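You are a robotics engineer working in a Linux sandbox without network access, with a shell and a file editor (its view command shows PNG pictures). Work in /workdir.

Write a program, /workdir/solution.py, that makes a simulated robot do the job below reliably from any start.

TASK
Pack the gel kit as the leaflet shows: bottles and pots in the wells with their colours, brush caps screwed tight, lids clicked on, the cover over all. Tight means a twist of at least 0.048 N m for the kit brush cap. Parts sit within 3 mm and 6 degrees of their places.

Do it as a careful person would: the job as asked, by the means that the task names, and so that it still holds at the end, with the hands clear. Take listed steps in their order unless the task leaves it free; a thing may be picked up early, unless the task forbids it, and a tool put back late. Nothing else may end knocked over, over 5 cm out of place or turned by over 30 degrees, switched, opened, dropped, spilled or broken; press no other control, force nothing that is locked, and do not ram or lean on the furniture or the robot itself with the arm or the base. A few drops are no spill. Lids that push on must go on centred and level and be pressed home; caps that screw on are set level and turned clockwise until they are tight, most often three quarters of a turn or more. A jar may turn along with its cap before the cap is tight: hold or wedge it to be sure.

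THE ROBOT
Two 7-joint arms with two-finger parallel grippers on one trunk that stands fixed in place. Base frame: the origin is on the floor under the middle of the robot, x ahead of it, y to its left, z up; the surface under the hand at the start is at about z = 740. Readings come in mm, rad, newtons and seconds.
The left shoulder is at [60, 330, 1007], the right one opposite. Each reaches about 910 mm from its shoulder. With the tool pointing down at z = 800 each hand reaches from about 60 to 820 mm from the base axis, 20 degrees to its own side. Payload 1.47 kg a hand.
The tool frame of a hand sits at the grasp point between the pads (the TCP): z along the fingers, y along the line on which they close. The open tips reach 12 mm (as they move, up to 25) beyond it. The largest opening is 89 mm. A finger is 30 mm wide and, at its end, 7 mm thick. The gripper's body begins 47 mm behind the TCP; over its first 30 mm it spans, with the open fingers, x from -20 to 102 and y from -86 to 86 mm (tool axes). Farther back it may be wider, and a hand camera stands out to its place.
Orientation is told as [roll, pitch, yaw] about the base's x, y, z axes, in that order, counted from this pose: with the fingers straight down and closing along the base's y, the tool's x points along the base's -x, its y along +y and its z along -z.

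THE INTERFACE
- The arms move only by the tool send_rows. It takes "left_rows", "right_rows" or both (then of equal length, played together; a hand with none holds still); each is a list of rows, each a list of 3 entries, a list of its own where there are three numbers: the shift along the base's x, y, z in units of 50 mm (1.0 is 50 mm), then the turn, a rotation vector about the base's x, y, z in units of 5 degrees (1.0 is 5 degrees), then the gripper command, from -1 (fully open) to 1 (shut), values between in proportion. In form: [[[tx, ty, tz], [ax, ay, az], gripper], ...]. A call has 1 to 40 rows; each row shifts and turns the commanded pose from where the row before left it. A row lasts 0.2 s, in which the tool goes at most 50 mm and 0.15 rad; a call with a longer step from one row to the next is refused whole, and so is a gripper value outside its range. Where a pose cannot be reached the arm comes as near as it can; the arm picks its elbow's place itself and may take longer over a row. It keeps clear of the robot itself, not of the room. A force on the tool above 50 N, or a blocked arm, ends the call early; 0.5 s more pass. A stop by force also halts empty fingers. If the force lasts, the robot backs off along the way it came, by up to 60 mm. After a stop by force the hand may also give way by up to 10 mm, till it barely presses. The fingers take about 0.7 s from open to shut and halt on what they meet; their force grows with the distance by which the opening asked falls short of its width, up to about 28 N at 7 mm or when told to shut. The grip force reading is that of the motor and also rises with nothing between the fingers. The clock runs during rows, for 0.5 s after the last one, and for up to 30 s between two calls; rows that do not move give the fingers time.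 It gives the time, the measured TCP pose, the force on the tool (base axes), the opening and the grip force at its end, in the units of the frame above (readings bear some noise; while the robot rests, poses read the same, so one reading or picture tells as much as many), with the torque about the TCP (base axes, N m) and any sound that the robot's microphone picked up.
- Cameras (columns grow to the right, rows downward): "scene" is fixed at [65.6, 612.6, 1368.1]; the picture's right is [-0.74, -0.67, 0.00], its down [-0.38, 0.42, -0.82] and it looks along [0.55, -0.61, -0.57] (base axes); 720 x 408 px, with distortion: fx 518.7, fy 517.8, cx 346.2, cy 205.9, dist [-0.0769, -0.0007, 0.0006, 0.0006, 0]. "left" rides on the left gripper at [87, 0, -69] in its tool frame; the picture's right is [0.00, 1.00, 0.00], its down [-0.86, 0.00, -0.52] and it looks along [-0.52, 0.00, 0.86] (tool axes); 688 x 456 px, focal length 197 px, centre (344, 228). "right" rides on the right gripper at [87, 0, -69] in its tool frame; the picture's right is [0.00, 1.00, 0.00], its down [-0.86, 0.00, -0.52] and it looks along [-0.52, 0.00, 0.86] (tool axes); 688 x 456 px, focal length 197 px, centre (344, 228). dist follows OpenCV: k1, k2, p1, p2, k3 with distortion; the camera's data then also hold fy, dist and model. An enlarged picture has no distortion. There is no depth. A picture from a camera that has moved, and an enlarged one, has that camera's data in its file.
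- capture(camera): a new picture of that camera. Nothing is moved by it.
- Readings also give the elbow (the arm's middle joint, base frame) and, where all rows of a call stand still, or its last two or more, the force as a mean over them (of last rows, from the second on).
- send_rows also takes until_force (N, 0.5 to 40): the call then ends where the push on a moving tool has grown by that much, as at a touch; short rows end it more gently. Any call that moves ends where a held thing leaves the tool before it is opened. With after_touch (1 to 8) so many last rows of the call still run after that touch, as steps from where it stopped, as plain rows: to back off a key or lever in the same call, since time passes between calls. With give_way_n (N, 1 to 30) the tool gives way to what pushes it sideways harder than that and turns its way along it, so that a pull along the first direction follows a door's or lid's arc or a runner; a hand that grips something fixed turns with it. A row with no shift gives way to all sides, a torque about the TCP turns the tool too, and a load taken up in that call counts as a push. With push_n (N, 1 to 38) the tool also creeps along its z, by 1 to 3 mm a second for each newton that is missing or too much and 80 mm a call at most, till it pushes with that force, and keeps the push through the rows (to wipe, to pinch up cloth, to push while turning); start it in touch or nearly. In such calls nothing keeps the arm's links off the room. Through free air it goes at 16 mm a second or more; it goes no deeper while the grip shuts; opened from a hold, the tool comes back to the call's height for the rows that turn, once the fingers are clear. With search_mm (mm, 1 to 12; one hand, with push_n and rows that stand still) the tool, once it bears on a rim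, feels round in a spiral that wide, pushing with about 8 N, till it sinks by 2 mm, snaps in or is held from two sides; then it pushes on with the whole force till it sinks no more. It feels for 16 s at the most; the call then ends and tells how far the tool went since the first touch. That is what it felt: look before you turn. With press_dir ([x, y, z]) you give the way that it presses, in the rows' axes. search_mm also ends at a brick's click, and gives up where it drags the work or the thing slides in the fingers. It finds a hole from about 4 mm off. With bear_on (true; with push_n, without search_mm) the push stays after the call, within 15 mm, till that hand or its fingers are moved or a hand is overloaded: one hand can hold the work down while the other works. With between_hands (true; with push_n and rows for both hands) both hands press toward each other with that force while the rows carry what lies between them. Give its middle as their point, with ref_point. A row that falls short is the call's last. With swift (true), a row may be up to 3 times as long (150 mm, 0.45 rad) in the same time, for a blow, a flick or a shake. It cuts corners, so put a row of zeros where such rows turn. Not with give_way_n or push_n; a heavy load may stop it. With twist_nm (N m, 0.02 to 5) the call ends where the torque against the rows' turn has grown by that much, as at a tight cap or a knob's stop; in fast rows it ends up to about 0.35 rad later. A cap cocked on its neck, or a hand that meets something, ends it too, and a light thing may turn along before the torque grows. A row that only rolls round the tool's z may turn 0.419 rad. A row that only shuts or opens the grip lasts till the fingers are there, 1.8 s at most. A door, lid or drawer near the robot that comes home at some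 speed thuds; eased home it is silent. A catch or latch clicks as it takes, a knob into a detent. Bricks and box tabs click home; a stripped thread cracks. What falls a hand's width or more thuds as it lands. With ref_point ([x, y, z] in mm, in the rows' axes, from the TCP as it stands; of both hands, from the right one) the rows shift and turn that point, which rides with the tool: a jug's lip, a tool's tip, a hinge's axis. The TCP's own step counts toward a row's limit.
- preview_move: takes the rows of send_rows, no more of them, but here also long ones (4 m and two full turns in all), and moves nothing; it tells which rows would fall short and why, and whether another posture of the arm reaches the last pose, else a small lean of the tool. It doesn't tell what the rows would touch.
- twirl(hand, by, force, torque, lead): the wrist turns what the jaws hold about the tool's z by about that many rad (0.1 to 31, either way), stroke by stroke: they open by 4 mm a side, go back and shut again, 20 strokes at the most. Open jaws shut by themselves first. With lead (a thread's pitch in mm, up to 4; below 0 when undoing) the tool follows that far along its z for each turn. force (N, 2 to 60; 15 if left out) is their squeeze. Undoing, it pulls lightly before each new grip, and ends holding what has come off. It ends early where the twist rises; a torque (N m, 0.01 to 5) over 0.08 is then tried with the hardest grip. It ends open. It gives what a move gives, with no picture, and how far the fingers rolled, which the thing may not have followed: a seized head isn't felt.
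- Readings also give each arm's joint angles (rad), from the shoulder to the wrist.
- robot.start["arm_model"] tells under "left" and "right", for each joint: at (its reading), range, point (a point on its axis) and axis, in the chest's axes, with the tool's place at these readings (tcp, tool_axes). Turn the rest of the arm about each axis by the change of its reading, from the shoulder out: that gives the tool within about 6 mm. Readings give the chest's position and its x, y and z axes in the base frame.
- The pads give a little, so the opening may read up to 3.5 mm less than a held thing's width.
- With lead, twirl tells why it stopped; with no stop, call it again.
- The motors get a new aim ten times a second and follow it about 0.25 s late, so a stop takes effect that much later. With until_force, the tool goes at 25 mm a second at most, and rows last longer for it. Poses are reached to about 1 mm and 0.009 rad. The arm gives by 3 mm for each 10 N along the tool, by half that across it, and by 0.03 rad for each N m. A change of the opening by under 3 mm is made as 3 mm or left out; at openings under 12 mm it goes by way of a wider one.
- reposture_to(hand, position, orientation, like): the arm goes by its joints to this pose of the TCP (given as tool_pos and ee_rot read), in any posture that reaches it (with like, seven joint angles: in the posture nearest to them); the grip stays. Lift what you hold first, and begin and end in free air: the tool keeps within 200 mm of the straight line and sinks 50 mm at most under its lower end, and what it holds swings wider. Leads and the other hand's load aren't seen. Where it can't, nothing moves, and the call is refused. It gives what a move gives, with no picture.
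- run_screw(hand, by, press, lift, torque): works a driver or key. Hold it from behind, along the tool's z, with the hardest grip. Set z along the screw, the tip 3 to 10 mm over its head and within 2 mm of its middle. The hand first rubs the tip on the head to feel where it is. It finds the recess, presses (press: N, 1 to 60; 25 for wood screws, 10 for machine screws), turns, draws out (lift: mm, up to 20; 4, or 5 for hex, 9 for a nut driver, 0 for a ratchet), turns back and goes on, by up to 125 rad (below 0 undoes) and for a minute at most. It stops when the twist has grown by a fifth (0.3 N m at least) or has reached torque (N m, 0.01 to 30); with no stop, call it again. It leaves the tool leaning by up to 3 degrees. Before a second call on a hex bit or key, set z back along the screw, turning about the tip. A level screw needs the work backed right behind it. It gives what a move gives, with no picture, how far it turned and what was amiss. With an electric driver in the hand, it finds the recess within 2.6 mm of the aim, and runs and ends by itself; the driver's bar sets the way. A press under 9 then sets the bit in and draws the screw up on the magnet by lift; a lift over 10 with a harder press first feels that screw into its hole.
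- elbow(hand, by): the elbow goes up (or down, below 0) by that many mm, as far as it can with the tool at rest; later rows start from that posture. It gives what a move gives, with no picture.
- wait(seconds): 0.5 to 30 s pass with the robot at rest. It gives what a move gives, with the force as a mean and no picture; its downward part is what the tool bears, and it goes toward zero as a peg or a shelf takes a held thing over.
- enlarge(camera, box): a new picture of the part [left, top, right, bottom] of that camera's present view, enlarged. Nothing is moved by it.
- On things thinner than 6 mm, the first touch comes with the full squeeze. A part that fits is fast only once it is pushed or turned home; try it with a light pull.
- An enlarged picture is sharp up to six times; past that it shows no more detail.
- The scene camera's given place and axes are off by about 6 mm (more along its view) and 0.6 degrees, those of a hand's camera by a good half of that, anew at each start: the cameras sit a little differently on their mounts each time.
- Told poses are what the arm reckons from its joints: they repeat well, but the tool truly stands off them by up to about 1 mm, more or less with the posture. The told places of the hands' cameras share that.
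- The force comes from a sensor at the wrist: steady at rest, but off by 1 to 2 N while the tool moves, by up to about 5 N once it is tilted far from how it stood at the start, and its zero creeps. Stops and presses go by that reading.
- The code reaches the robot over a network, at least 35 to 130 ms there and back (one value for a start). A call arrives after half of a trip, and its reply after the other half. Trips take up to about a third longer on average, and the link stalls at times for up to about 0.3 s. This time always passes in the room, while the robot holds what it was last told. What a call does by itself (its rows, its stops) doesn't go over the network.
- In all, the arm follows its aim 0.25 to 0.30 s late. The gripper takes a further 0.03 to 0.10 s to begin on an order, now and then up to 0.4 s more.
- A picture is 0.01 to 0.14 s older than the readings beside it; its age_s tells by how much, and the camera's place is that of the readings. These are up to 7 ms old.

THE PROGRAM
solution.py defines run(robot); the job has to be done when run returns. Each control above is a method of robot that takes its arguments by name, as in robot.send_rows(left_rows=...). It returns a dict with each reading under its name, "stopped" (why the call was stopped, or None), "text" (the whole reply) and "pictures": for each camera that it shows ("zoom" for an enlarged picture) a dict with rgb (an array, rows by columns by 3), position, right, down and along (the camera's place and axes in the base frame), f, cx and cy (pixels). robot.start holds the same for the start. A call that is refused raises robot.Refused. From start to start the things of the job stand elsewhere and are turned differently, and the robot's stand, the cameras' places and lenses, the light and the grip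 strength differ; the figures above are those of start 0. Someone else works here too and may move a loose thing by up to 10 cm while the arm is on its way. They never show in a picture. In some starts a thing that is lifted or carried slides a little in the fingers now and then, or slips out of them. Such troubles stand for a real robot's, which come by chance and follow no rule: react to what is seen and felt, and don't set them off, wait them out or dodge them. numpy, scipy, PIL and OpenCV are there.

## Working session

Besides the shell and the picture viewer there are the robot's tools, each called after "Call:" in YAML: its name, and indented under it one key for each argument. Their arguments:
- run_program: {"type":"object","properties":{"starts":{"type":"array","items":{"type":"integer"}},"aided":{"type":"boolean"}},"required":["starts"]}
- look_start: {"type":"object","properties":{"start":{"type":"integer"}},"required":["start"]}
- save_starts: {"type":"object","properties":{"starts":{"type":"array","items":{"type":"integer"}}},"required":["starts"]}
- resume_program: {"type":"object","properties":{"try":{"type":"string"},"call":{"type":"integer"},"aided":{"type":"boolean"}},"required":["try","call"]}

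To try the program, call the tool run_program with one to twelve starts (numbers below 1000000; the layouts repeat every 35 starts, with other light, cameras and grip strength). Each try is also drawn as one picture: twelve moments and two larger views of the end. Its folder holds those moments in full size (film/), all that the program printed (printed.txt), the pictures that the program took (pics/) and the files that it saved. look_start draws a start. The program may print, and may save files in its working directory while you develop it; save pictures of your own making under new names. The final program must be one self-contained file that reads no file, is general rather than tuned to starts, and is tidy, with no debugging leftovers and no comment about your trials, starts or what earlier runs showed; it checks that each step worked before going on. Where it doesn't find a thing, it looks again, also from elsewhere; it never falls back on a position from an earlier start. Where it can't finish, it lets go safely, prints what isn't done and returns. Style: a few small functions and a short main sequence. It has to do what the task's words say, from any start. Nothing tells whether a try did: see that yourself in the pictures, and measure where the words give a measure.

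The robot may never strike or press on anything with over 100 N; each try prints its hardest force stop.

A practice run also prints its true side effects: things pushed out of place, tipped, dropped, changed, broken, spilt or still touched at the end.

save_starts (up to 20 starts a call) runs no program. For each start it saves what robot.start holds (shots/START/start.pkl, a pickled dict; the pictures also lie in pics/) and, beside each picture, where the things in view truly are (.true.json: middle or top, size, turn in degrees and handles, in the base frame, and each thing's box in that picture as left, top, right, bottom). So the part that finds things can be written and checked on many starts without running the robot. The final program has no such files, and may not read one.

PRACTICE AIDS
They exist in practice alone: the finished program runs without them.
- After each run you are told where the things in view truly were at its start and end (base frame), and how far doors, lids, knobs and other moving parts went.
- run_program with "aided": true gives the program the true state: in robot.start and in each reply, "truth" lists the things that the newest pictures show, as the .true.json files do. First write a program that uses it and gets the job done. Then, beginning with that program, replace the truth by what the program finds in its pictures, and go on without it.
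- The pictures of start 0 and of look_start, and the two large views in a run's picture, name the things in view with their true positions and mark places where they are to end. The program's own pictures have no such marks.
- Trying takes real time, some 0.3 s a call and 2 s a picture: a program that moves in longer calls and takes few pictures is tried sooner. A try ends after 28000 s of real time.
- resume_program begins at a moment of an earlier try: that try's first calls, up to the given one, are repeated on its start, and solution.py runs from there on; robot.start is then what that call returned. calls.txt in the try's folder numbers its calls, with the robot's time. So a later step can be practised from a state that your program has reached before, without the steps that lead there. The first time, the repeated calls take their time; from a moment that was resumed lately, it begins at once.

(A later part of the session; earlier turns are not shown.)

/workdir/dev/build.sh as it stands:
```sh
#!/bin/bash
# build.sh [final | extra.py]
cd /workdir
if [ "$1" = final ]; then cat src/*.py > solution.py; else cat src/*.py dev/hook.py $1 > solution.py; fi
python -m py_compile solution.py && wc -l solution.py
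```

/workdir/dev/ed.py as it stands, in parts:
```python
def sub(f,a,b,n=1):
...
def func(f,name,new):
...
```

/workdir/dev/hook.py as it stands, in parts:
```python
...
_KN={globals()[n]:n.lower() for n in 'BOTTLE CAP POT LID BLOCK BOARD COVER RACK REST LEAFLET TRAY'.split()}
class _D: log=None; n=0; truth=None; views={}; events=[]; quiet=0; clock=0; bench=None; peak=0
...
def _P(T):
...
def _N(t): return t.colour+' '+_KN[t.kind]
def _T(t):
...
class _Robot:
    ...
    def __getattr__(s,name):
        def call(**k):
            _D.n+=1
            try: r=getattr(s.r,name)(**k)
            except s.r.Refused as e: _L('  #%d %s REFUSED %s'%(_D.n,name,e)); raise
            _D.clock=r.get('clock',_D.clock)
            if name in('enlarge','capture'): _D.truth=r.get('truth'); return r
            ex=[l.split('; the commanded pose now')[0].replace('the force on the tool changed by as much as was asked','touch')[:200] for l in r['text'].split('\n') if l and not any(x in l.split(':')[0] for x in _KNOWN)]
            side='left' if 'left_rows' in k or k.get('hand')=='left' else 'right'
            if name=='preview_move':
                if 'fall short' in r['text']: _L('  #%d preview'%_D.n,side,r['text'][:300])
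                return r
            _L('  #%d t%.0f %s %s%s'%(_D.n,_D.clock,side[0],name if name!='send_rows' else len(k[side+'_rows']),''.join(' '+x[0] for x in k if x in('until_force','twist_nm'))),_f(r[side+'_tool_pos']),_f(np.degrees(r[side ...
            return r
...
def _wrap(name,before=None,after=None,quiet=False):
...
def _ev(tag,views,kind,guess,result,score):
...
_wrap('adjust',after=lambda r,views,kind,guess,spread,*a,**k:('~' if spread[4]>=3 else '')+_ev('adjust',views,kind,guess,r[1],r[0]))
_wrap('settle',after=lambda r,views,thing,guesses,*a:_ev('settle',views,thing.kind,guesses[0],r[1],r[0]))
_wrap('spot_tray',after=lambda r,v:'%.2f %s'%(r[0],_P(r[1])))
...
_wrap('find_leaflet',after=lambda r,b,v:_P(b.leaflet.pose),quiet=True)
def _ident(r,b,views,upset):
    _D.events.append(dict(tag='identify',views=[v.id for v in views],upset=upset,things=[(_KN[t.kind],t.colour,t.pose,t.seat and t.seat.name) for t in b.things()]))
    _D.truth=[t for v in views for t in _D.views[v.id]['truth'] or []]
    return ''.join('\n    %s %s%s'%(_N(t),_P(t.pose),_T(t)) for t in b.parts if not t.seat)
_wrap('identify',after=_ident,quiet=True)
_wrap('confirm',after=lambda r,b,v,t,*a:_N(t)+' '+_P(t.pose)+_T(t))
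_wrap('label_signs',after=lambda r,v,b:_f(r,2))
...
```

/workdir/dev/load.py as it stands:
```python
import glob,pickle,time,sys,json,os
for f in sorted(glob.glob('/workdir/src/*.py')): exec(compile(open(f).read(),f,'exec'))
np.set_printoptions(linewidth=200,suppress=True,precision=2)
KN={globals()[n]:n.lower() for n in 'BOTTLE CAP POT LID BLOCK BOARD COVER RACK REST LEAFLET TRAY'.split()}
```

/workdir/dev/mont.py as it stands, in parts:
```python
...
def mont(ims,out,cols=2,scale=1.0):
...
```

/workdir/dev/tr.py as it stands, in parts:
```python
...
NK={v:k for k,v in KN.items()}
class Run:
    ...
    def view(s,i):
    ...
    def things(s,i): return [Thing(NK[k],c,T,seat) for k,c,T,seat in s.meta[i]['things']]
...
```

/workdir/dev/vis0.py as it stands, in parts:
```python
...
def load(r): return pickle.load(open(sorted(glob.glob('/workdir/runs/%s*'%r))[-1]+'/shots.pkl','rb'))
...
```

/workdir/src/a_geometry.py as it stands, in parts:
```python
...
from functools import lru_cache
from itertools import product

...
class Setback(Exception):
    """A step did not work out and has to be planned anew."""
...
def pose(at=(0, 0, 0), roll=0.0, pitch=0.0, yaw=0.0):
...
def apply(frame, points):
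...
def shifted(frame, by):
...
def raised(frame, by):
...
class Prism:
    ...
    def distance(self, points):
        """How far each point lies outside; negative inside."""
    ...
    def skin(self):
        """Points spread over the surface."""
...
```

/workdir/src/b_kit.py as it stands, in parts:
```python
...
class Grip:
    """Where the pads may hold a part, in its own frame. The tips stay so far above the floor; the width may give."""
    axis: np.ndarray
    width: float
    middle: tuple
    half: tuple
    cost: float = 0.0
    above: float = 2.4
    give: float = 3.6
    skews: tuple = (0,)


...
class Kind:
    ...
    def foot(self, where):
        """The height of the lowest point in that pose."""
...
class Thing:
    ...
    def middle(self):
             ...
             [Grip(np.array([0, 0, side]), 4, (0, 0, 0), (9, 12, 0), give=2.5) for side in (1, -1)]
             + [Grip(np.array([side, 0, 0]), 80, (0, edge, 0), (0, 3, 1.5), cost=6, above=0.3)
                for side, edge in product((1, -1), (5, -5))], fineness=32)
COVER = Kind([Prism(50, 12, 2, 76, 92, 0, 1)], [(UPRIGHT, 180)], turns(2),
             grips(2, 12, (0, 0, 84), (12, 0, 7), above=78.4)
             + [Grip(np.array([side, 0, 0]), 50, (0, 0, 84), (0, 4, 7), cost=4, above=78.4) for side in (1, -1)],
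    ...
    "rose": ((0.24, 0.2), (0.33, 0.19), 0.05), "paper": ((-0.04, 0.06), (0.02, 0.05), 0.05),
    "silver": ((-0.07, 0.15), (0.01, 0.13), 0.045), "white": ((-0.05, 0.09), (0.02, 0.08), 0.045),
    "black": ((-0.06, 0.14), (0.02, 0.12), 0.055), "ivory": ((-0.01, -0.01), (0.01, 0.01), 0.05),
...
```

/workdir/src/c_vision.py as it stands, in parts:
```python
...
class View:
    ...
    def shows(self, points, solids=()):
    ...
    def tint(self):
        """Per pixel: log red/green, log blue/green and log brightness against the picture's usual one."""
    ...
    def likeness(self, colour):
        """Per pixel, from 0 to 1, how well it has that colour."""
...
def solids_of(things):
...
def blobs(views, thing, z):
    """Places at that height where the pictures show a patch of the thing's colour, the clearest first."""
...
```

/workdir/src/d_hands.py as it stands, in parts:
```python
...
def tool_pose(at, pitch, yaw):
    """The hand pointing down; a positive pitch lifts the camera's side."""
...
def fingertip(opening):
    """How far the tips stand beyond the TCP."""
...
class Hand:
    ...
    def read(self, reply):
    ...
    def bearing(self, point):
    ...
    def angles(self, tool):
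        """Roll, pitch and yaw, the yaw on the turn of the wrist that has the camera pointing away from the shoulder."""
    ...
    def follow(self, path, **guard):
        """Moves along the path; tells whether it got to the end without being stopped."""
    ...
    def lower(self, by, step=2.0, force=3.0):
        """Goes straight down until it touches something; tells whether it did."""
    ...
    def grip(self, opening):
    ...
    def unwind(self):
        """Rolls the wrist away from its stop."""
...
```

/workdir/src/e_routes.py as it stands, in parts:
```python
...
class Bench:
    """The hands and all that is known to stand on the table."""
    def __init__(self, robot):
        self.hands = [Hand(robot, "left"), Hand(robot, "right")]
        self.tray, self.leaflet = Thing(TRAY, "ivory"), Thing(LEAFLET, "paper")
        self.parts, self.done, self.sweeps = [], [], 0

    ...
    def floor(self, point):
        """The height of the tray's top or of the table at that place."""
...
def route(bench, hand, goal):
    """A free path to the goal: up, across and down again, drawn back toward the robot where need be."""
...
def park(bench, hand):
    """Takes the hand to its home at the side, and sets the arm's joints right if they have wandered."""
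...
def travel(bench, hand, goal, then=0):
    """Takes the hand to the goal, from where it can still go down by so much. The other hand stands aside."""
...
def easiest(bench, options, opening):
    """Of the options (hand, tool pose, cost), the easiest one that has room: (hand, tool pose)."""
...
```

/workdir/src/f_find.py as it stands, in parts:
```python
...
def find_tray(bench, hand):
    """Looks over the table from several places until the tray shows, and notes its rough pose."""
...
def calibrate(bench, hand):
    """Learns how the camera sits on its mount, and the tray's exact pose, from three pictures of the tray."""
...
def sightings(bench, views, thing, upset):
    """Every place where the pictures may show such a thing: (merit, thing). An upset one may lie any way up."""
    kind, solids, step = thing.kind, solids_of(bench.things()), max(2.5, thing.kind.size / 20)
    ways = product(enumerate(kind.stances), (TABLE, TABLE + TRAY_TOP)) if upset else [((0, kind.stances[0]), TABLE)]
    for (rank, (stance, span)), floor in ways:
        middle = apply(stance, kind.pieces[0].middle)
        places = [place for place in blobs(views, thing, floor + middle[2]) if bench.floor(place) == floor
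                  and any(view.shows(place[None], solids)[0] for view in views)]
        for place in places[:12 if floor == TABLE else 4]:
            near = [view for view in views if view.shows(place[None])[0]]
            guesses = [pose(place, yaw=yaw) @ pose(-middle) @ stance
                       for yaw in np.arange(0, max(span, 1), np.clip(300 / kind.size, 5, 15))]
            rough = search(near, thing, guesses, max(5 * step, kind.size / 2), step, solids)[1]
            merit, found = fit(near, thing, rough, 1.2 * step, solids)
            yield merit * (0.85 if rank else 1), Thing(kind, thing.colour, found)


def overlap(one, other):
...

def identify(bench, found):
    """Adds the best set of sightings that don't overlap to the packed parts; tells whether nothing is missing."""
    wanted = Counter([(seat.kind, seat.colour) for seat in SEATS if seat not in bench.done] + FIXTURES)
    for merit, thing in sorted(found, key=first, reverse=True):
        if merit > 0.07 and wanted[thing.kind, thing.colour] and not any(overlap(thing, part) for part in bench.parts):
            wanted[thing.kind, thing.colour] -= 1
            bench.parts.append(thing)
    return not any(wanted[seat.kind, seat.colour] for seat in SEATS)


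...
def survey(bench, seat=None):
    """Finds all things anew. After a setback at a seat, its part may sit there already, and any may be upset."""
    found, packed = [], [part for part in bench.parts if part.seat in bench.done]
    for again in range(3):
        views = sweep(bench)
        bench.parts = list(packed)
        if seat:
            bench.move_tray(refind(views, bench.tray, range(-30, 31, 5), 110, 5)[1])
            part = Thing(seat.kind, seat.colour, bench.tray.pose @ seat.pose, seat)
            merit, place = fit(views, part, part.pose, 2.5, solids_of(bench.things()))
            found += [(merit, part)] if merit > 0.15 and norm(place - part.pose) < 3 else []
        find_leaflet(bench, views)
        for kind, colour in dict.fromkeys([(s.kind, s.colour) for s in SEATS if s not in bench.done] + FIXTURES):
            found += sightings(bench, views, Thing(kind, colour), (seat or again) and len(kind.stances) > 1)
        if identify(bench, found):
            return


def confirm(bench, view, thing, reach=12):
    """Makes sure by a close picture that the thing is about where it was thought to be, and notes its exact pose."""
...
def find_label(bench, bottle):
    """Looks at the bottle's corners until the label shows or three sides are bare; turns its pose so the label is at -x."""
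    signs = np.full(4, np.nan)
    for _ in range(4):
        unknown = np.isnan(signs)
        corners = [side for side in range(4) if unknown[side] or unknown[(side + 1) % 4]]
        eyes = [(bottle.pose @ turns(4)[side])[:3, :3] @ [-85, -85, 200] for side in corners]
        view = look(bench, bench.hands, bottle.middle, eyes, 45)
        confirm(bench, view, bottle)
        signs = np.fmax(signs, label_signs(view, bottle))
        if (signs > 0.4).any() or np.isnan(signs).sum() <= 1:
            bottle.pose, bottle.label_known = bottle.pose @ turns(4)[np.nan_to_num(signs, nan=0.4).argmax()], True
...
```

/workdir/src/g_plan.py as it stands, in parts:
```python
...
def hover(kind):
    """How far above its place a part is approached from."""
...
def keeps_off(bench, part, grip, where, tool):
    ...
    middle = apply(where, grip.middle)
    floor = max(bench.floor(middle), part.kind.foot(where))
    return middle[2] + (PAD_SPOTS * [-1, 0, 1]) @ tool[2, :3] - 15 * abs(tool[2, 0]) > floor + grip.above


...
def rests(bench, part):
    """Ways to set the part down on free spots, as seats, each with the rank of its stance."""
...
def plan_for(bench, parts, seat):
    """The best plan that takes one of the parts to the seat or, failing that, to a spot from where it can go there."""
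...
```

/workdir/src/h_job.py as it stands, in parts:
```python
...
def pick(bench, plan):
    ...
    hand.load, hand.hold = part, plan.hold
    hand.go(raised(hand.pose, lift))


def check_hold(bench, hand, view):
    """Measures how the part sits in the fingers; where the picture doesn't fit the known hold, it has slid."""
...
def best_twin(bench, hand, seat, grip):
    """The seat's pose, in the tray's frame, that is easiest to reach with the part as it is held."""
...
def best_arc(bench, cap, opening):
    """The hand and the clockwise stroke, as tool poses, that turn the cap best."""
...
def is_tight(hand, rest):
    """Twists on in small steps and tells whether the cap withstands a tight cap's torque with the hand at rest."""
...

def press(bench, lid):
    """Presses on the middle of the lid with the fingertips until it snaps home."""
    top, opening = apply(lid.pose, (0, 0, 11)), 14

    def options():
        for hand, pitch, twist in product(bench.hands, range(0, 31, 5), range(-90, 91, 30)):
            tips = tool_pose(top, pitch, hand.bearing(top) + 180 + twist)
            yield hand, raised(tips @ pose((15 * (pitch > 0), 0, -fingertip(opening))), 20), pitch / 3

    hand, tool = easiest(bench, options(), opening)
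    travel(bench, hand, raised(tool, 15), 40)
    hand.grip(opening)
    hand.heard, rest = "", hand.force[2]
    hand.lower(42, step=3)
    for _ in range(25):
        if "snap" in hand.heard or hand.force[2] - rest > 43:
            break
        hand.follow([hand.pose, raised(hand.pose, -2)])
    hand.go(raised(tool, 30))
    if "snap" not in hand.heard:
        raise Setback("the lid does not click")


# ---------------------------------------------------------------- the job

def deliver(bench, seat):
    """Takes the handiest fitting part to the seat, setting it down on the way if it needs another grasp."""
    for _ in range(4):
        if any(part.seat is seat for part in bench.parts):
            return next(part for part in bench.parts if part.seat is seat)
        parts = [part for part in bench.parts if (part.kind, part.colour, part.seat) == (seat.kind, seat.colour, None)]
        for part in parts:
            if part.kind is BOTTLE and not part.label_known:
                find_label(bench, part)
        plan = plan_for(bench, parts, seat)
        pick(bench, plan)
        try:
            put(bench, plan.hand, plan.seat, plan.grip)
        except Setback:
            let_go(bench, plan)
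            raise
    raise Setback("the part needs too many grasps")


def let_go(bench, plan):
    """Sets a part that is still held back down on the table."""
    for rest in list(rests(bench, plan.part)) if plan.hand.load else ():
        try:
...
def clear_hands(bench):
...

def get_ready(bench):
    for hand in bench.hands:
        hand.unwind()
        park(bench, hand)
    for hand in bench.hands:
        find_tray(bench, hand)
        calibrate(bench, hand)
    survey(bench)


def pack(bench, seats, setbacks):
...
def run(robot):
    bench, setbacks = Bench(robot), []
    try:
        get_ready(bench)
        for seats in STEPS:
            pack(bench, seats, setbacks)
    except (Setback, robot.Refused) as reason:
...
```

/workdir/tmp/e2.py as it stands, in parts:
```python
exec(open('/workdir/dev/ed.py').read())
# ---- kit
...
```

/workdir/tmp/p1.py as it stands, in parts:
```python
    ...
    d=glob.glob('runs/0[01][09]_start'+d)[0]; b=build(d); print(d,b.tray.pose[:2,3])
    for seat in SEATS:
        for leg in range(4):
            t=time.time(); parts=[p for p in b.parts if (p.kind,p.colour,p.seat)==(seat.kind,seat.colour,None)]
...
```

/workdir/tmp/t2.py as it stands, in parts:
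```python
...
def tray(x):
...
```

```bash
cd /workdir; cat > tmp/e3.py <<'E'
exec(open('/workdir/dev/ed.py').read())
sub('h','''    for _ in range(4):
        twisted''','''    for _ in range(6):
        twisted''')
func('h','screw','''
def reach_for(bench, hand, part, tool, opening):
    """Takes the hand to that pose by the part, from above and after a last look at the part."""
    travel(bench, hand, raised(tool, 35), 35)
    hand.grip(opening)
    before = part.middle
    confirm(bench, hand.view(part.middle, 40), part, 3)
    hand.go(raised(shifted(tool, part.middle - before), 35))
    if hand.lower(35, step=4):
        raise Setback("the fingers met something")


def screw(bench, cap):
    """Turns the cap clockwise, stroke by stroke, until the wrist feels that it is tight. A cocked cap is set on anew."""
    opening = 29
    hand, arc = best_arc(bench, cap, opening)
    reach_for(bench, hand, cap, arc[0], opening)
    start, stroke = hand.pose, [raised(tool, -THREAD_PITCH * 5 * step / 360) for step, tool in enumerate(arc)]
    for _ in range(1200 // (5 * len(arc))):
        hand.grip(9)
        if not 13 < hand.gap < 19:
            raise Setback("the cap is not between the fingers")
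        rest = hand.torque[2]
        tight = not hand.follow(stroke, twist_nm=TIGHT) and is_tight(hand, rest)
        angle = bench.screwed[cap.seat] + hand.angles(start)[2] - hand.angles(hand.pose)[2]
        if tight and angle < 150:
            hand.go(start, raised(start, 6))
            hand.lower(7)
        else:
            bench.screwed[cap.seat] = angle
        hand.grip(opening)
        if tight and angle >= 150:
            return hand.go(raised(hand.pose, 40))
        hand.go(start)
    raise Setback("the cap does not get tight")
''')
sub('e','self.parts, self.done, self.sweeps = [], [], 0','self.parts, self.done, self.screwed, self.sweeps = [], [], Counter(), 0')
func('h','press','''
def press(bench, lid):
    """Presses on the middle of the lid with the fingertips, giving way sideways, until it snaps home."""
    top, opening = apply(lid.pose, (0, 0, 11)), 14

    def options():
        for hand, pitch, twist in product(bench.hands, range(0, 31, 5), range(-90, 91, 30)):
            tips = tool_pose(top, pitch, hand.bearing(top) + 180 + twist)
            yield hand, raised(tips @ pose((15 * (pitch > 0), 0, -fingertip(opening))), 10), pitch / 3

    hand, tool = easiest(bench, options(), opening)
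    reach_for(bench, hand, lid, tool, opening)
    hand.heard, rest = "", hand.force
    if not hand.lower(16):
        raise Setback("there is no lid on the pot")
    for _ in range(30):
        x, y, push = hand.force - rest
        if "snap" in hand.heard or push > 44:
            break
        hand.follow([hand.pose, shifted(hand.pose, (0.25 * x, 0.25 * y, -2))])
    hand.go(raised(tool, 40))
    if "snap" not in hand.heard:
        raise Setback("the lid does not click")
''')
sub('h','''    hand.go(raised(hand.pose, lift))
    confirm(bench, hand.view(part.middle, part.kind.size + 22), part, 3)
    part.seat = seat if seat.depth else None
''','''    hand.go(raised(hand.pose, lift))
    confirm(bench, hand.view(part.middle, part.kind.size + 22), part, 3)
    part.seat, bench.screwed[seat] = seat if seat.depth else None, 0
''')
func('h','deliver','''
def deliver(bench, seat):
    """Takes the handiest fitting part to the seat, setting it down on the way if it needs another grasp."""
    for _ in range(5):
        if any(part.seat is seat for part in bench.parts):
            return next(part for part in bench.parts if part.seat is seat)
        parts = [part for part in bench.parts if (part.kind, part.colour, part.seat) == (seat.kind, seat.colour, None)]
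        for part in parts:
            if part.kind is BOTTLE and part.pose[2, 2] > 0.9 and not part.label_known:
                find_label(bench, part)
        plan = plan_for(bench, parts, seat)
        pick(bench, plan)
        try:
            put(bench, plan.hand, plan.seat, plan.grip)
        except Setback:
            let_go(bench, plan)
            raise
    raise Setback("the part needs too many grasps")
''')
sub('h','for rest in list(rests(bench, plan.part))','for _, rest in list(rests(bench, plan.part))')
func('h','get_ready','''
def get_ready(bench):
    for hand in bench.hands:
        hand.unwind()
        park(bench, hand)
    for hand in bench.hands:
        find_tray(bench, hand)
        calibrate(bench, hand)
    survey(bench)
''')
func('h','pack','''
def pack(bench, seat):
    """Fills the seat and fastens its part. After a setback it looks over the table anew and tries again."""
    for attempt in range(6):
        try:
            if attempt:
                clear_hands(bench)
                survey(bench, seat)
            part = deliver(bench, seat)
            if seat.kind in (CAP, LID):
                (screw if seat.kind is CAP else press)(bench, part)
            return bench.done.append(seat)
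        except Setback as setback:
            print(f"{seat.name}: {setback}")
    raise Setback("too many setbacks")
''')
sub('h','''    bench, setbacks = Bench(robot), []''','''    bench = Bench(robot)''')
sub('h','''        for seats in STEPS:
            pack(bench, seats, setbacks)''','''        for seat in SEATS:
            pack(bench, seat)''')
# hook
sub('dev/hook.py','''_wrap('settle',after=lambda r,views,thing,guesses,*a:_ev('settle',views,thing.kind,guesses[0],r[1],r[0]))''',
'''_wrap('refind',after=lambda r,views,thing,*a:_ev('settle',views,thing.kind,thing.pose,r[1],r[0]),quiet=True)''')
s=open('/workdir/dev/hook.py').read(); a=s.index('def _ident'); b=s.index("_wrap('confirm'")
s=s[:a]+'''def _swept(r,b): _D.swept=[v.id for v in r]; return ''
_wrap('sweep',after=_swept)
_wrap('sightings',quiet=True)
_sg=sightings
def sightings(*a):
    _D.quiet+=1
    try: return list(_sg(*a))
    finally: _D.quiet-=1
def _ident(r,b,found):
    _D.events.append(dict(tag='identify',views=_D.swept,done=[s.name for s in b.done],things=[(_KN[t.kind],t.colour,t.pose,t.seat and t.seat.name) for t in b.things()]))
    _D.truth=[t for i in _D.swept for t in _D.views[i]['truth'] or []]; m={id(t):x for x,t in found}
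    return str(r)+''.join('\\n    %.2f %s %s%s%s'%(m[id(t)],_N(t),_P(t.pose),_T(t),' SEATED' if t.seat else '') for t in b.parts if t.seat not in b.done)
_wrap('identify',after=_ident,quiet=True)
'''+s[b:]
s=s.replace("_wrap('sightings',quiet=True)\n","")
s=s.replace("    if name=='preview_move'","    if name=='preview_move'")
open('/workdir/dev/hook.py','w').write(s)
E
python tmp/e3.py; cat > tmp/d2.py <<'E'
# re-run the first survey of logged runs offline and compare with truth
exec(open('/workdir/dev/tr.py').read())
class FB(Bench):
    def __init__(s): s.tray,s.leaflet=Thing(TRAY,'ivory'),Thing(LEAFLET,'paper'); s.parts,s.done,s.sweeps=[],[],0
NAME={'bottle':'kit bottle','cap':'brush cap','pot':'glitter pot','lid':'pot lid','block':'block','board':'emery board','cover':'cover'}
def mid(kind,T): return apply(T,(kind.skin.min(0)+kind.skin.max(0))/2)
def offline(name,k=0,upset=None):
    r=Run(name); e=[e for e in r.events if e['tag']=='identify'][k]; views=[r.view(i) for i in e['views']]
    b=FB(); th=[Thing(NK[k_],c,T,next((s for s in SEATS if s.name==sn),None)) for k_,c,T,sn in e['things']]
    b.tray.pose,b.leaflet.pose=th[0].pose,th[1].pose; b.done=[s for s in SEATS if s.name in e.get('done',[t.seat.name for t in th if t.seat])]; b.parts=[t for t in th if t.seat in b.done]
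    found=[]; upset=k>0 if upset is None else upset
    for kind,colour in dict.fromkeys([(s.kind,s.colour) for s in SEATS if s not in b.done]+FIXTURES):
        found+=sightings(b,views,Thing(kind,colour),upset and len(kind.stances)>1)
    ok=identify(b,found); truth=[t for i in e['views'] for t in r.meta[i]['truth'] or []]
    return r,b,views,found,ok,truth
if __name__=='__main__' and sys.argv[0].endswith('d2.py'):
  for arg in sys.argv[1:]:
    name,_,k=arg.partition(':'); t0=time.time(); r,b,views,found,ok,truth=offline(name,int(k or 0),bool(int(os.environ['U'])) if 'U' in os.environ else None)
    m={id(t):x for x,t in found}; out=[]
    for t in b.parts:
        if t.seat: continue
        kn=KN[t.kind]; c=[x for x in truth if NAME.get(kn,'?') in x['name']]; d=min([norm(mid(t.kind,t.pose)-x['centre']) for x in c],default=-1)
        out.append('%s%s %.2f%s'%(t.colour[:2] if kn in('bottle','pot') else '',kn[:3],m[id(t)],'' if d<2.5 or kn=='lid' and d>25 else '[%.0f]'%d))
    rest=sorted([(x,t) for x,t in found if t not in b.parts and not any(overlap(t,p) for p in b.parts)],key=first,reverse=True)[:2]
    print(arg,ok,'%.0fs'%(time.time()-t0),' '.join(sorted(out)),'| spurious',[(round(float(x),2),t.colour,KN[t.kind]) for x,t in rest],flush=True)
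E
python tmp/d2.py 013_start0 013_start10 013_start17 013_start10:2 013_start0:2
```

```text
013_start0 True 14s blo 0.49 blpot 0.41 boa 0.35 boa 0.38 cap 0.29 cap 0.43 cap 0.45 cap 0.49 cov 0.42 gopot 0.34 lid 0.53 lid 0.68 lid 0.73 pibot 0.36 pubot 0.48 rac 0.37 rebot 0.44[3] res 0.51 sipot 0.27 tebot 0.42 | spurious [(0.5, 'black', 'lid'), (0.15, 'wood', 'rack')]
013_start10 True 18s blo 0.56 blpot 0.39 boa 0.30 boa 0.31 cap 0.15[799] cap 0.48 cap 0.49 cap 0.51 cov 0.69 gopot 0.45 lid 0.58 lid 0.77 lid 0.78 pibot 0.45 pubot 0.51 rac 0.45 rebot 0.52 res 0.68 sipot 0.29 tebot 0.48 | spurious [(0.68, 'wood', 'rest'), (0.41, 'wood', 'rack')]
013_start17 True 14s blo 0.33 blpot 0.38 boa 0.36 boa 0.36 cap 0.56 cap 0.56 cap 0.56 cap 0.59 cov 0.75 gopot 0.44 lid 0.74 lid 0.84 lid 0.84 pibot 0.46 pubot 0.49 rac 0.41 rebot 0.51 res 0.68 sipot 0.29 tebot 0.50 | spurious [(0.68, 'wood', 'rest'), (0.43, 'white', 'cap')]
013_start10:2 True 38s blo 0.48 blpot 0.44 boa 0.31 boa 0.33 cap 0.50 cap 0.54 cap 0.55 cap 0.56 cov 0.67 gopot 0.40 lid 0.77 lid 0.79 lid 0.80 pubot 0.48 rac 0.36 res 0.65 sipot 0.33 | spurious [(0.69, 'black', 'lid'), (0.68, 'black', 'lid')]
013_start0:2 True 33s blo 0.56 boa 0.30 boa 0.30 cov 0.51 rac 0.35 res 0.53 | spurious [(0.55, 'peach', 'block'), (0.53, 'wood', 'rest')]
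```

```bash
cd /workdir; cat > tmp/e4.py <<'E'
exec(open('/workdir/dev/ed.py').read())
func('f','overlap','''
def overlap(one, other):
    if {one.kind, other.kind} == {RACK, BOARD} or one.seat and other.seat:
        return False
    return norm(one.middle - other.middle) < 10 or any(
        b.kind.pieces[0].distance(apply(inv(b.pose) @ a.pose, a.kind.skin)).min() < -1.9 for a, b in ((one, other), (other, one)))
''')
E
python tmp/e4.py; python tmp/d2.py 013_start0 013_start10 013_start17 013_start10:2 013_start0:2; python dev/tr.py 013_start10 4 0.45 $(python - <<'E'
import pickle; t=pickle.load(open('/workdir/runs/013_start10/trace.pkl','rb')); print(*[e for e in t['events'] if e['tag']=='identify'][0]['views'])
E
)
```

```text
013_start0 True 15s blo 0.49 blpot 0.41 boa 0.35 boa 0.38 cap 0.29 cap 0.43 cap 0.45 cap 0.49 cov 0.42 gopot 0.34 lid 0.53 lid 0.68 lid 0.73 pibot 0.36 pubot 0.48 rac 0.37 rebot 0.44[3] res 0.51 sipot 0.27 tebot 0.42 | spurious [(0.15, 'wood', 'rack'), (0.14, 'peach', 'block')]
013_start10 True 17s blo 0.56 blpot 0.39 boa 0.30 boa 0.31 cap 0.15[799] cap 0.48 cap 0.49 cap 0.51 cov 0.69 gopot 0.45 lid 0.58 lid 0.77 lid 0.78 pibot 0.45 pubot 0.51 rac 0.45 rebot 0.52 res 0.68 sipot 0.29 tebot 0.48 | spurious [(0.15, 'rose', 'board'), (0.15, 'black', 'lid')]
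013_start17 True 14s blo 0.33 blpot 0.38 boa 0.35 boa 0.36 cap 0.43 cap 0.56 cap 0.56 cap 0.59 cov 0.75 gopot 0.44 lid 0.74 lid 0.84 lid 0.84 pibot 0.46 pubot 0.49 rac 0.41 rebot 0.51 res 0.68 sipot 0.29 tebot 0.50 | spurious [(0.24, 'peach', 'block'), (0.18, 'white', 'cap')]
013_start10:2 True 42s blo 0.48 blpot 0.44 boa 0.31 boa 0.33 cap 0.12[89] cap 0.50 cap 0.54 cap 0.56 cov 0.67 gopot 0.40 lid 0.55 lid 0.79 lid 0.80 pubot 0.48 rac 0.36 res 0.65 sipot 0.33 | spurious [(0.18, 'black', 'lid'), (0.17, 'peach', 'block')]
013_start0:2 True 33s blo 0.56 boa 0.30 boa 0.30 cov 0.51 rac 0.35 res 0.53 | spurious [(0.16, 'wood', 'rack'), (0.15, 'rose', 'board')]
```

View /workdir/tmp/a.png

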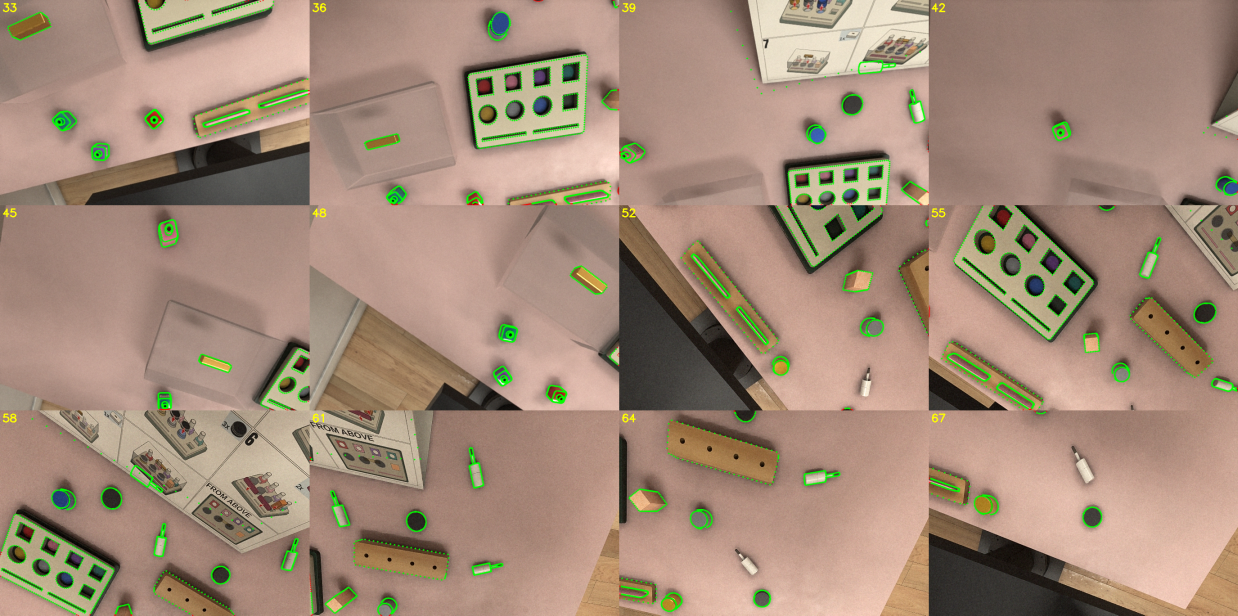

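```bash
cd /workdir; cat > tmp/d3.py <<'E'
exec(open('/workdir/tmp/d2.py').read())
r=Run('013_start10'); e=[e for e in r.events if e['tag']=='identify'][0]; views=[r.view(i) for i in e['views']]
print([ (k,c,T[:3,3].round(0).tolist()) for k,c,T,_ in e['things'] if k in('cap','leaflet')])
print([(t['centre']) for i in e['views'] for t in r.meta[i]['truth'] if 'cap' in t['name']][-6:])
b=FB(); b.tray.pose,b.leaflet.pose=e['things'][0][2],e['things'][1][2]; solids=solids_of(b.things())
pl=[p for p in blobs(views,Thing(CAP,'white'),748.6) if b.floor(p)==TABLE and any(v.shows(p[None],solids)[0] for v in views)]
print([p[:2].round(0).tolist() for p in pl[:20]],len(pl))
ims=[]
for i in (39,52,64,67):
    v=r.view(i); ims+= [np.repeat((v.likeness('white')*255).astype('u1')[...,None],3,2)]
mont(ims,'/workdir/tmp/a.png',4,0.45)
for i,px in ((52,(547,400)),(64,(283,340)),(67,(345,125))):
    v=r.view(i); print(i,[t[px[1],px[0]].round(2) for t in v.tint()],np.round(v.white,2),v.rgb[px[1],px[0]])
E
python tmp/d3.py
```

```text
[('leaflet', 'paper', [713.0, 77.0, 742.0]), ('cap', 'white', [578.0, -289.0, 749.0]), ('cap', 'white', [639.0, 6.0, 749.0]), ('cap', 'white', [746.0, -223.0, 749.0]), ('cap', 'white', [707.0, 72.0, 749.0])]
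[[400.0, -188.0, 749.0], [635.0, 4.0, 749.0], [576.0, -285.0, 749.0], [743.0, -225.0, 749.0], [400.0, -188.0, 749.0], [635.0, 4.0, 749.0]]
[[626.0, 0.0], [733.0, -229.0], [704.0, -138.0], [708.0, 4.0], [573.0, -280.0], [218.0, 682.0], [181.0, 513.0], [706.0, 28.0], [705.0, 77.0], [220.0, 750.0], [705.0, -7.0], [706.0, 107.0], [706.0, 93.0], [215.0, 527.0], [768.0, -180.0], [743.0, 269.0], [759.0, -148.0], [700.0, -54.0], [700.0, -79.0], [160.0, 678.0]] 331
52 [np.float32(0.06), np.float32(-0.08), np.float32(0.45)] [ 0.12 -0.22] [164 154 143]
64 [np.float32(0.06), np.float32(-0.09), np.float32(0.33)] [ 0.12 -0.22] [158 150 135]
67 [np.float32(0.05), np.float32(-0.1), np.float32(0.27)] [ 0.12 -0.22] [159 152 138]
```

View /workdir/tmp/a.png

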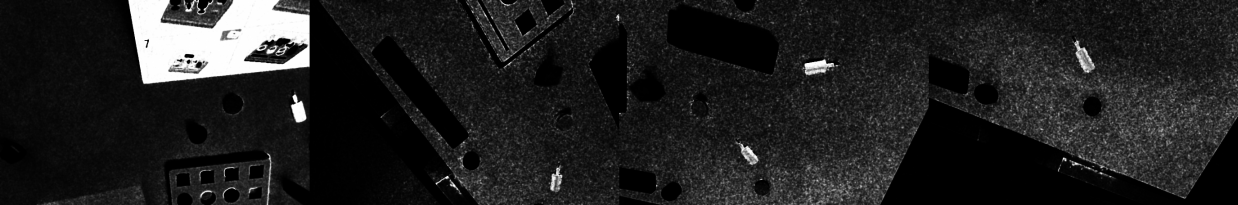

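```bash
cd /workdir; cat > tmp/e5.py <<'E'
exec(open('/workdir/dev/ed.py').read())
sub('b','"white": ((-0.05, 0.09), (0.02, 0.08), 0.045)','"white": ((-0.06, 0.13), (0.02, 0.07), 0.05)')
sub('f','''        places = [place for place in blobs(views, thing, floor + middle[2]) if bench.floor(place) == floor
                  and any(view.shows(place[None], solids)[0] for view in views)]
        for place in places[:12 if floor == TABLE else 4]:
''','''        places = (place for place in blobs(views, thing, floor + middle[2]) if could_lie(bench, views, place, floor))
        for place in islice(places, 14 if floor == TABLE else 4):
''')
sub('f','''def sightings(''','''def could_lie(bench, views, place, floor):
    """Whether that place is on the given floor, off the leaflet and in view."""
    off_leaflet = LEAFLET.pieces[0].distance(apply(inv(bench.leaflet.pose), place))
    return (150 < place[0] < 1000 and abs(place[1]) < 700 and bench.floor(place) == floor and off_leaflet > 20
            and any(view.shows(place[None], solids_of(bench.things()))[0] for view in views))


def sightings(''')
sub('a','from itertools import product','from itertools import islice, product')
E
python tmp/e5.py; python tmp/d2.py 013_start10 013_start17 013_start10:2 && dev/build.sh
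```

```text
013_start10 True 16s blo 0.56 blpot 0.39 boa 0.30 boa 0.31 cap 0.47 cap 0.49 cap 0.50 cap 0.53 cov 0.69 gopot 0.45 lid 0.58 lid 0.77 lid 0.78 pibot 0.45 pubot 0.51 rac 0.45 rebot 0.52 res 0.68 sipot 0.29 tebot 0.48 | spurious [(0.15, 'white', 'cap'), (0.15, 'rose', 'board')]
013_start17 True 15s blo 0.33 blpot 0.38 boa 0.35 boa 0.36 cap 0.43 cap 0.55 cap 0.56 cap 0.58 cov 0.75 gopot 0.44 lid 0.74 lid 0.84 lid 0.84 pibot 0.46 pubot 0.49 rac 0.41 rebot 0.51 res 0.68 sipot 0.29 tebot 0.50 | spurious [(0.06, 'peach', 'block'), (0.05, 'white', 'cap')]
013_start10:2 True 40s blo 0.48 blpot 0.44 boa 0.31 boa 0.33 cap 0.50 cap 0.54 cap 0.55 cap 0.55 cov 0.67 gopot 0.40 lid 0.55 lid 0.79 lid 0.80 pubot 0.48 rac 0.36 res 0.65 sipot 0.33 | spurious [(0.18, 'black', 'lid'), (0.17, 'peach', 'block')]
1444 solution.py
```

```bash
cd /workdir; cat > tmp/e6.py <<'E'
exec(open('/workdir/dev/ed.py').read())
sub('f','def identify(bench, found):','def identify(bench, found, least):')
sub('f','merit > 0.07','merit > least')
sub('f','for again in range(3):','for again, least in enumerate((0.2, 0.2, 0.08)):')
sub('f','identify(bench, found):','identify(bench, found, least):')
sub('dev/hook.py','def _ident(r,b,found):','def _ident(r,b,found,least):')
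sub('tmp/d2.py','identify(b,found)','identify(b,found,0.08)')
E
python tmp/e6.py; cat > tmp/x2.py <<'E'
def _main(robot):
    bench=Bench(robot); get_ready(bench)
    for seat in TOOL_SEATS+COVER_SEATS: pack(bench,seat)
    clear_hands(bench)
E
dev/build.sh tmp/x2.py
```

```text
1448 solution.py
```

Call:
run_program:
  starts: [0,8]
  aided: true

```text
start 0: the program ran to its end; ended at 799 s after 474 calls; force stops 0; side effects: none; picture: runs/015_start0/film.png
truly, at the start (base frame, mm): red kit bottle middle [585.0, 329.0, 760.0], turned 0.0 degrees; pink kit bottle middle [539.0, 182.0, 760.0], turned -94.0 degrees; purple kit bottle middle [424.0, 214.0, 760.0], turned 140.0 degrees; teal kit bottle middle [426.0, 274.0, 760.0], turned -95.0 degrees; gold glitter pot middle [680.0, -462.0, 755.0], turned -138.0 degrees; silver glitter pot middle [434.0, -205.0, 755.0], turned 15.0 degrees; blue glitter pot middle [591.0, -265.0, 755.0], turned -81.0 degrees; buffing block middle [629.0, -339.0, 768.0], turned 86.0 degrees; mini emery board middle [506.0, 73.0, 757.0], turned -103.0 degrees; mini emery board middle [483.0, -29.0, 757.0], turned -103.0 degrees; clear kit cover middle [705.0, 276.0, 786.0], turned 101.0 degrees; kit brush cap middle [453.0, -394.0, 748.0], turned -172.0 degrees; kit brush cap middle [512.0, -217.0, 749.0], turned 120.0 degrees; kit brush cap middle [558.0, -423.0, 749.0], turned -44.0 degrees; kit brush cap middle [584.0, -179.0, 749.0], turned -155.0 degrees; pot lid middle [745.0, -85.0, 745.0], turned 34.0 degrees
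truly, at the end (base frame, mm): red kit bottle middle [585.0, 329.0, 760.0], turned 0.0 degrees; pink kit bottle middle [539.0, 182.0, 760.0], turned -94.0 degrees; purple kit bottle middle [424.0, 214.0, 760.0], turned 140.0 degrees; teal kit bottle middle [426.0, 274.0, 760.0], turned -95.0 degrees; gold glitter pot middle [680.0, -462.0, 755.0], turned -138.0 degrees; silver glitter pot middle [434.0, -205.0, 755.0], turned 15.0 degrees; blue glitter pot middle [591.0, -265.0, 755.0], turned -81.0 degrees; buffing block middle [624.0, -71.0, 779.0], turned 90.0 degrees; mini emery board middle [582.0, -47.0, 765.0], turned -91.0 degrees; mini emery board middle [582.0, 47.0, 765.0], turned -90.0 degrees; clear kit cover middle [705.0, 276.0, 786.0], turned 101.0 degrees; kit brush cap middle [453.0, -394.0, 748.0], turned -172.0 degrees; kit brush cap middle [512.0, -217.0, 749.0], turned 120.0 degrees; kit brush cap middle [558.0, -423.0, 749.0], turned -44.0 degrees; kit brush cap middle [584.0, -179.0, 749.0], turned -155.0 degrees; pot lid middle [745.0, -85.0, 745.0], turned 34.0 degrees
cover: no part for it is in sight and in reach
cover: no part for it is in sight and in reach
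cover: no part for it is in sight and in reach
cover: no part for it is in sight and in reach
cover: no part for it is in sight and in reach
cover: no part for it is in sight and in reach
Traceback (most recent call last):
  File "solution.py", line 1441, in run
    try: globals().get('_main',_run)(_Robot(robot))
         ~~~~~~~~~~~~~~~~~~~~~~~~~~~^^^^^^^^^^^^^^^
  File "solution.py", line 1447, in _main
    for seat in TOOL_SEATS+COVER_SEATS: pack(bench,seat)
                                        ~~~~^^^^^^^^^^^^
  File "solution.py", line 1333, in pack
    raise Setback("too many setbacks")
<run_path>.Setback: too many setbacks

clock 799 wall 912 cpu 357 calls 474

start 8: the program ran to its end; ended at 571 s after 360 calls; force stops 0; side effects: none; picture: runs/015_start8/film.png
truly, at the start (base frame, mm): red kit bottle middle [627.0, -52.0, 760.0], turned 42.0 degrees; pink kit bottle middle [623.0, 33.0, 760.0], turned -98.0 degrees; purple kit bottle middle [544.0, 155.0, 760.0], turned -55.0 degrees; teal kit bottle middle [615.0, 166.0, 760.0], turned 82.0 degrees; gold glitter pot middle [603.0, -441.0, 755.0], turned -30.0 degrees; silver glitter pot middle [749.0, -334.0, 755.0], turned 16.0 degrees; blue glitter pot middle [858.0, -18.0, 755.0], turned -54.0 degrees; buffing block middle [613.0, -153.0, 768.0], turned 70.0 degrees; mini emery board middle [558.0, 17.0, 757.0], turned -91.0 degrees; mini emery board middle [557.0, -87.0, 757.0], turned -91.0 degrees; clear kit cover middle [743.0, 197.0, 786.0], turned -105.0 degrees; kit brush cap middle [565.0, -311.0, 749.0], turned -156.0 degrees; kit brush cap middle [731.0, -233.0, 749.0], turned -70.0 degrees; kit brush cap middle [863.0, -135.0, 749.0], turned 100.0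 degrees; kit brush cap middle [914.0, -361.0, 749.0], turned -39.0 degrees; pot lid middle [598.0, -222.0, 745.0], turned -108.0 degrees
truly, at the end (base frame, mm): red kit bottle middle [627.0, -52.0, 760.0], turned 42.0 degrees; pink kit bottle middle [623.0, 33.0, 760.0], turned -98.0 degrees; purple kit bottle middle [544.0, 155.0, 760.0], turned -55.0 degrees; teal kit bottle middle [615.0, 166.0, 760.0], turned 82.0 degrees; gold glitter pot middle [603.0, -441.0, 755.0], turned -30.0 degrees; silver glitter pot middle [749.0, -334.0, 755.0], turned 16.0 degrees; blue glitter pot middle [858.0, -18.0, 755.0], turned -54.0 degrees; buffing block middle [724.0, -122.0, 779.0], turned 90.0 degrees; mini emery board middle [683.0, -97.0, 765.0], turned -90.0 degrees; mini emery board middle [683.0, -3.0, 765.0], turned -90.0 degrees; clear kit cover middle [743.0, 197.0, 786.0], turned -105.0 degrees; kit brush cap middle [565.0, -311.0, 749.0], turned -156.0 degrees; kit brush cap middle [731.0, -233.0, 749.0], turned -70.0 degrees; kit brush cap middle [863.0, -135.0, 749.0], turned 100.0 degrees; kit brush cap middle [914.0, -361.0, 749.0], turned -39.0 degrees; pot lid middle [598.0, -222.0, 745.0], turned -108.0 degrees
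cover: no part for it is in sight and in reach
cover: no part for it is in sight and in reach
cover: no part for it is in sight and in reach
cover: no part for it is in sight and in reach
cover: no part for it is in sight and in reach
cover: no part for it is in sight and in reach
Traceback (most recent call last):
  File "solution.py", line 1441, in run
    try: globals().get('_main',_run)(_Robot(robot))
         ~~~~~~~~~~~~~~~~~~~~~~~~~~~^^^^^^^^^^^^^^^
  File "solution.py", line 1447, in _main
    for seat in TOOL_SEATS+COVER_SEATS: pack(bench,seat)
                                        ~~~~^^^^^^^^^^^^
  File "solution.py", line 1333, in pack
    raise Setback("too many setbacks")
<run_path>.Setback: too many setbacks

clock 571 wall 660 cpu 243 calls 360
```

```bash
cd /workdir; cat > tmp/e7.py <<'E'
exec(open('/workdir/dev/ed.py').read())
sub('b','''    """Where the pads may hold a part, in its own frame. The tips stay so far above the floor; the width may give."""''',
'''    """Where the pads may hold a part, in its own frame.

    The tips stay by the margin above the ledge, a height on the part; the width gives a little when squeezed.
    """''')
sub('b','''    above: float = 2.4
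''','''    ledge: float = 0.0
    margin: float = 2.4
''')
sub('b','above=78.4','ledge=76',2); sub('b','above=0.3','margin=0.3')
sub('g','max(bench.floor(middle), part.kind.foot(where))','max(bench.floor(middle), part.kind.foot(where) + grip.ledge)')
sub('g','floor + grip.above','floor + grip.margin')
E
python tmp/e7.py; cat tmp/p1.py
```

```text
exec(open('/workdir/dev/load.py').read())
class R: 
    def __init__(s,i): s.start=pickle.load(open(f'/workdir/shots/{i}/start.pkl','rb'))
CAL=pickle.load(open('tmp/cal1.pkl','rb'))
def build(d):
    i=int(d.split('start')[1]); b=Bench(R(i)); b.tray.pose=CAL[d,'right'][1]
    b.leaflet.pose=b.tray.pose@pose((200,0,0))@LEAFLET.stances[0][0]
    for t in json.load(open(f'/workdir/shots/{i}/pics/000_scene.true.json'))['things']:
        n=t['name']; at=(*t['centre'][:2],TABLE); y=t['yaw']
        if 'bottle' in n: th=Thing(BOTTLE,n.split()[0],pose(at,yaw=y+90),label_known=True)
        elif 'glitter' in n: th=Thing(POT,n.split()[0],pose(at))
        elif 'lid' in n: th=Thing(LID,'black',pose(at))
        elif 'block' in n: th=Thing(BLOCK,'peach',pose(at,yaw=y)@BLOCK.stances[0][0])
        elif 'board' in n: th=Thing(BOARD,'rose',pose(at,yaw=y)@BOARD.stances[0][0])
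        elif 'cover' in n: th=Thing(COVER,'gold',pose(at,yaw=y))
        elif 'cap' in n: th=Thing(CAP,'white',pose(at,yaw=y-90)@pose((-4.5,0,0))@CAP.stances[0][0])
        b.parts.append(th)
    return b
for d in sys.argv[1:]:
    d=glob.glob('runs/0[01][09]_start'+d)[0]; b=build(d); print(d,b.tray.pose[:2,3])
    for seat in SEATS:
        for leg in range(4):
            t=time.time(); parts=[p for p in b.parts if (p.kind,p.colour,p.seat)==(seat.kind,seat.colour,None)]
            if not parts: break
            try: p=plan_for(b,parts,seat)
            except Setback: print('  ',seat.name,'NONE',[x.pose[:2,3] for x in parts]); break
            h=p.hand; g=p.part.pose@p.grasp; h.pose=h.home; h.gap=p.opening; h.load=None; msg=''
            try:
                n1=len(route(b,h,raised(g,hover(seat.kind)))); h.pose=raised(g,hover(seat.kind)); h.load=p.part; h.hold=p.hold; h.gap=p.grip.width
                goal=b.tray.pose@best_twin(b,h,p.seat,p.grip); pl=goal@inv(p.hold); n2=len(route(b,h,raised(pl,p.seat.depth+18))); h.load=None
            except Setback as e: print('  ',seat.name,e); break
            tw=lambda T: (h.angles(T)[1],h.angles(T)[2]-h.bearing(T[:3,3])-180)
            print('   %-26s %4.1f %s p%3.0f tw%4.0f -> p%3.0f tw%4.0f  o%2.0f hold %s rows %d %d %s %.1fs'%(seat.name,p.cost,h.side[0],*tw(g),*tw(pl),p.opening,p.hold[:3,3].round(),n1,n2,'' if p.seat.depth else 'SPOT',time.time()-t))
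            p.part.pose=goal
            if p.seat.depth: p.part.seat=seat; break
```

```bash
cd /workdir; cat > dev/pl.py <<'E'
# offline planner on the first survey of logged runs: pl.py RUN... (V=1 verbose, ONLY=name part)
exec(open('/workdir/dev/tr.py').read())
class R:
    def __init__(s): s.start=pickle.load(open('/workdir/shots/0/start.pkl','rb'))
def build(name,k=0):
    r=Run(name); e=[e for e in r.events if e['tag']=='identify'][k]; b=Bench(R())
    th=[Thing(NK[k_],c,T,next((s for s in SEATS if s.name==sn),None),k_=='bottle' and T[2,2]>.9) for k_,c,T,sn in e['things']]
    b.tray.pose,b.leaflet.pose=th[0].pose,th[1].pose; b.parts=th[2:]; return b
def simulate(b,seats,verbose=False):
    notes=[]
    for seat in seats:
        for leg in range(5):
            t=time.time(); parts=[p for p in b.parts if (p.kind,p.colour,p.seat)==(seat.kind,seat.colour,None)]
            try:
                p=plan_for(b,parts,seat)
                h=p.hand; g=p.part.pose@p.grasp; h.pose=h.home; h.gap=p.opening; h.load=None
                n1=len(route(b,h,raised(g,hover(p.part.kind)))); h.pose=raised(g,hover(p.part.kind)); h.load=p.part; h.hold=p.hold; h.gap=p.grip.width
                goal=b.tray.pose@best_twin(b,h,p.seat,p.grip); pl=goal@inv(p.hold); n2=len(route(b,h,raised(pl,p.seat.depth+18))); h.load=None
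            except Setback as e:
                for h in b.hands: h.load=None
                notes.append('FAIL %s: %s %s'%(seat.name,e,[x.pose[:2,3].round() for x in parts])); break
            tw=lambda T: (h.angles(T)[1],h.angles(T)[2]-h.bearing(T[:3,3])-180)
            line='%s %.0f %s p%.0f tw%.0f -> p%.0f tw%.0f o%.0f %s %.0fs'%(seat.name,p.cost,h.side[0],*tw(g),*tw(pl),p.opening,'' if p.seat.depth else 'SPOT t%.0f'%np.degrees(np.arccos(goal[2,2].clip(-1,1))),time.time()-t)
            if verbose or not p.seat.depth or p.cost>13: notes.append(line+(' hold %s'%p.hold[:3,3].round() if verbose else ''))
            p.part.pose=goal; p.part.label_known=goal[2,2]>.9
            if p.seat.depth:
                p.part.seat=seat
                if seat.kind is CAP:
                    try: hh,arc=best_arc(b,p.part,29); (len(arc)<17 or hh.angles(arc[0])[1]>1) and notes.append('arc %d p%.0f'%(5*len(arc)-5,hh.angles(arc[0])[1]))
                    except Setback as e: notes.append('FAIL screw '+seat.name)
                break
        else: notes.append('FAIL too many '+seat.name)
    return notes
if sys.argv[0].endswith('pl.py'):
    for name in sys.argv[1:]:
        b=build(name); print(name,b.tray.pose[:2,3].round(),*simulate(b,[s for s in SEATS if os.environ.get('ONLY','') in s.name],'V' in os.environ),sep='\n    ',flush=True)
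E
V=1 ONLY=cover python dev/pl.py 015_start0 015_start8 013_start10 013_start17; dev/build.sh
```

```text
015_start0
    [630.   0.]
    cover 2 l p-0 tw-74 -> p-0 tw-61 o24  0s hold [  0.  -0. 104.]
015_start8
    [730. -51.]
    cover 9 l p30 tw-3 -> p30 tw30 o62  0s hold [-52.  -0.  93.]
013_start10
    [479. 150.]
    cover 2 l p-0 tw85 -> p0 tw-67 o24  0s hold [ -0.  -0. 104.]
013_start17
    [ 430. -100.]
    cover 2 l p-0 tw-72 -> p-0 tw-41 o24  0s hold [  0.   0. 104.]
1448 solution.py
```

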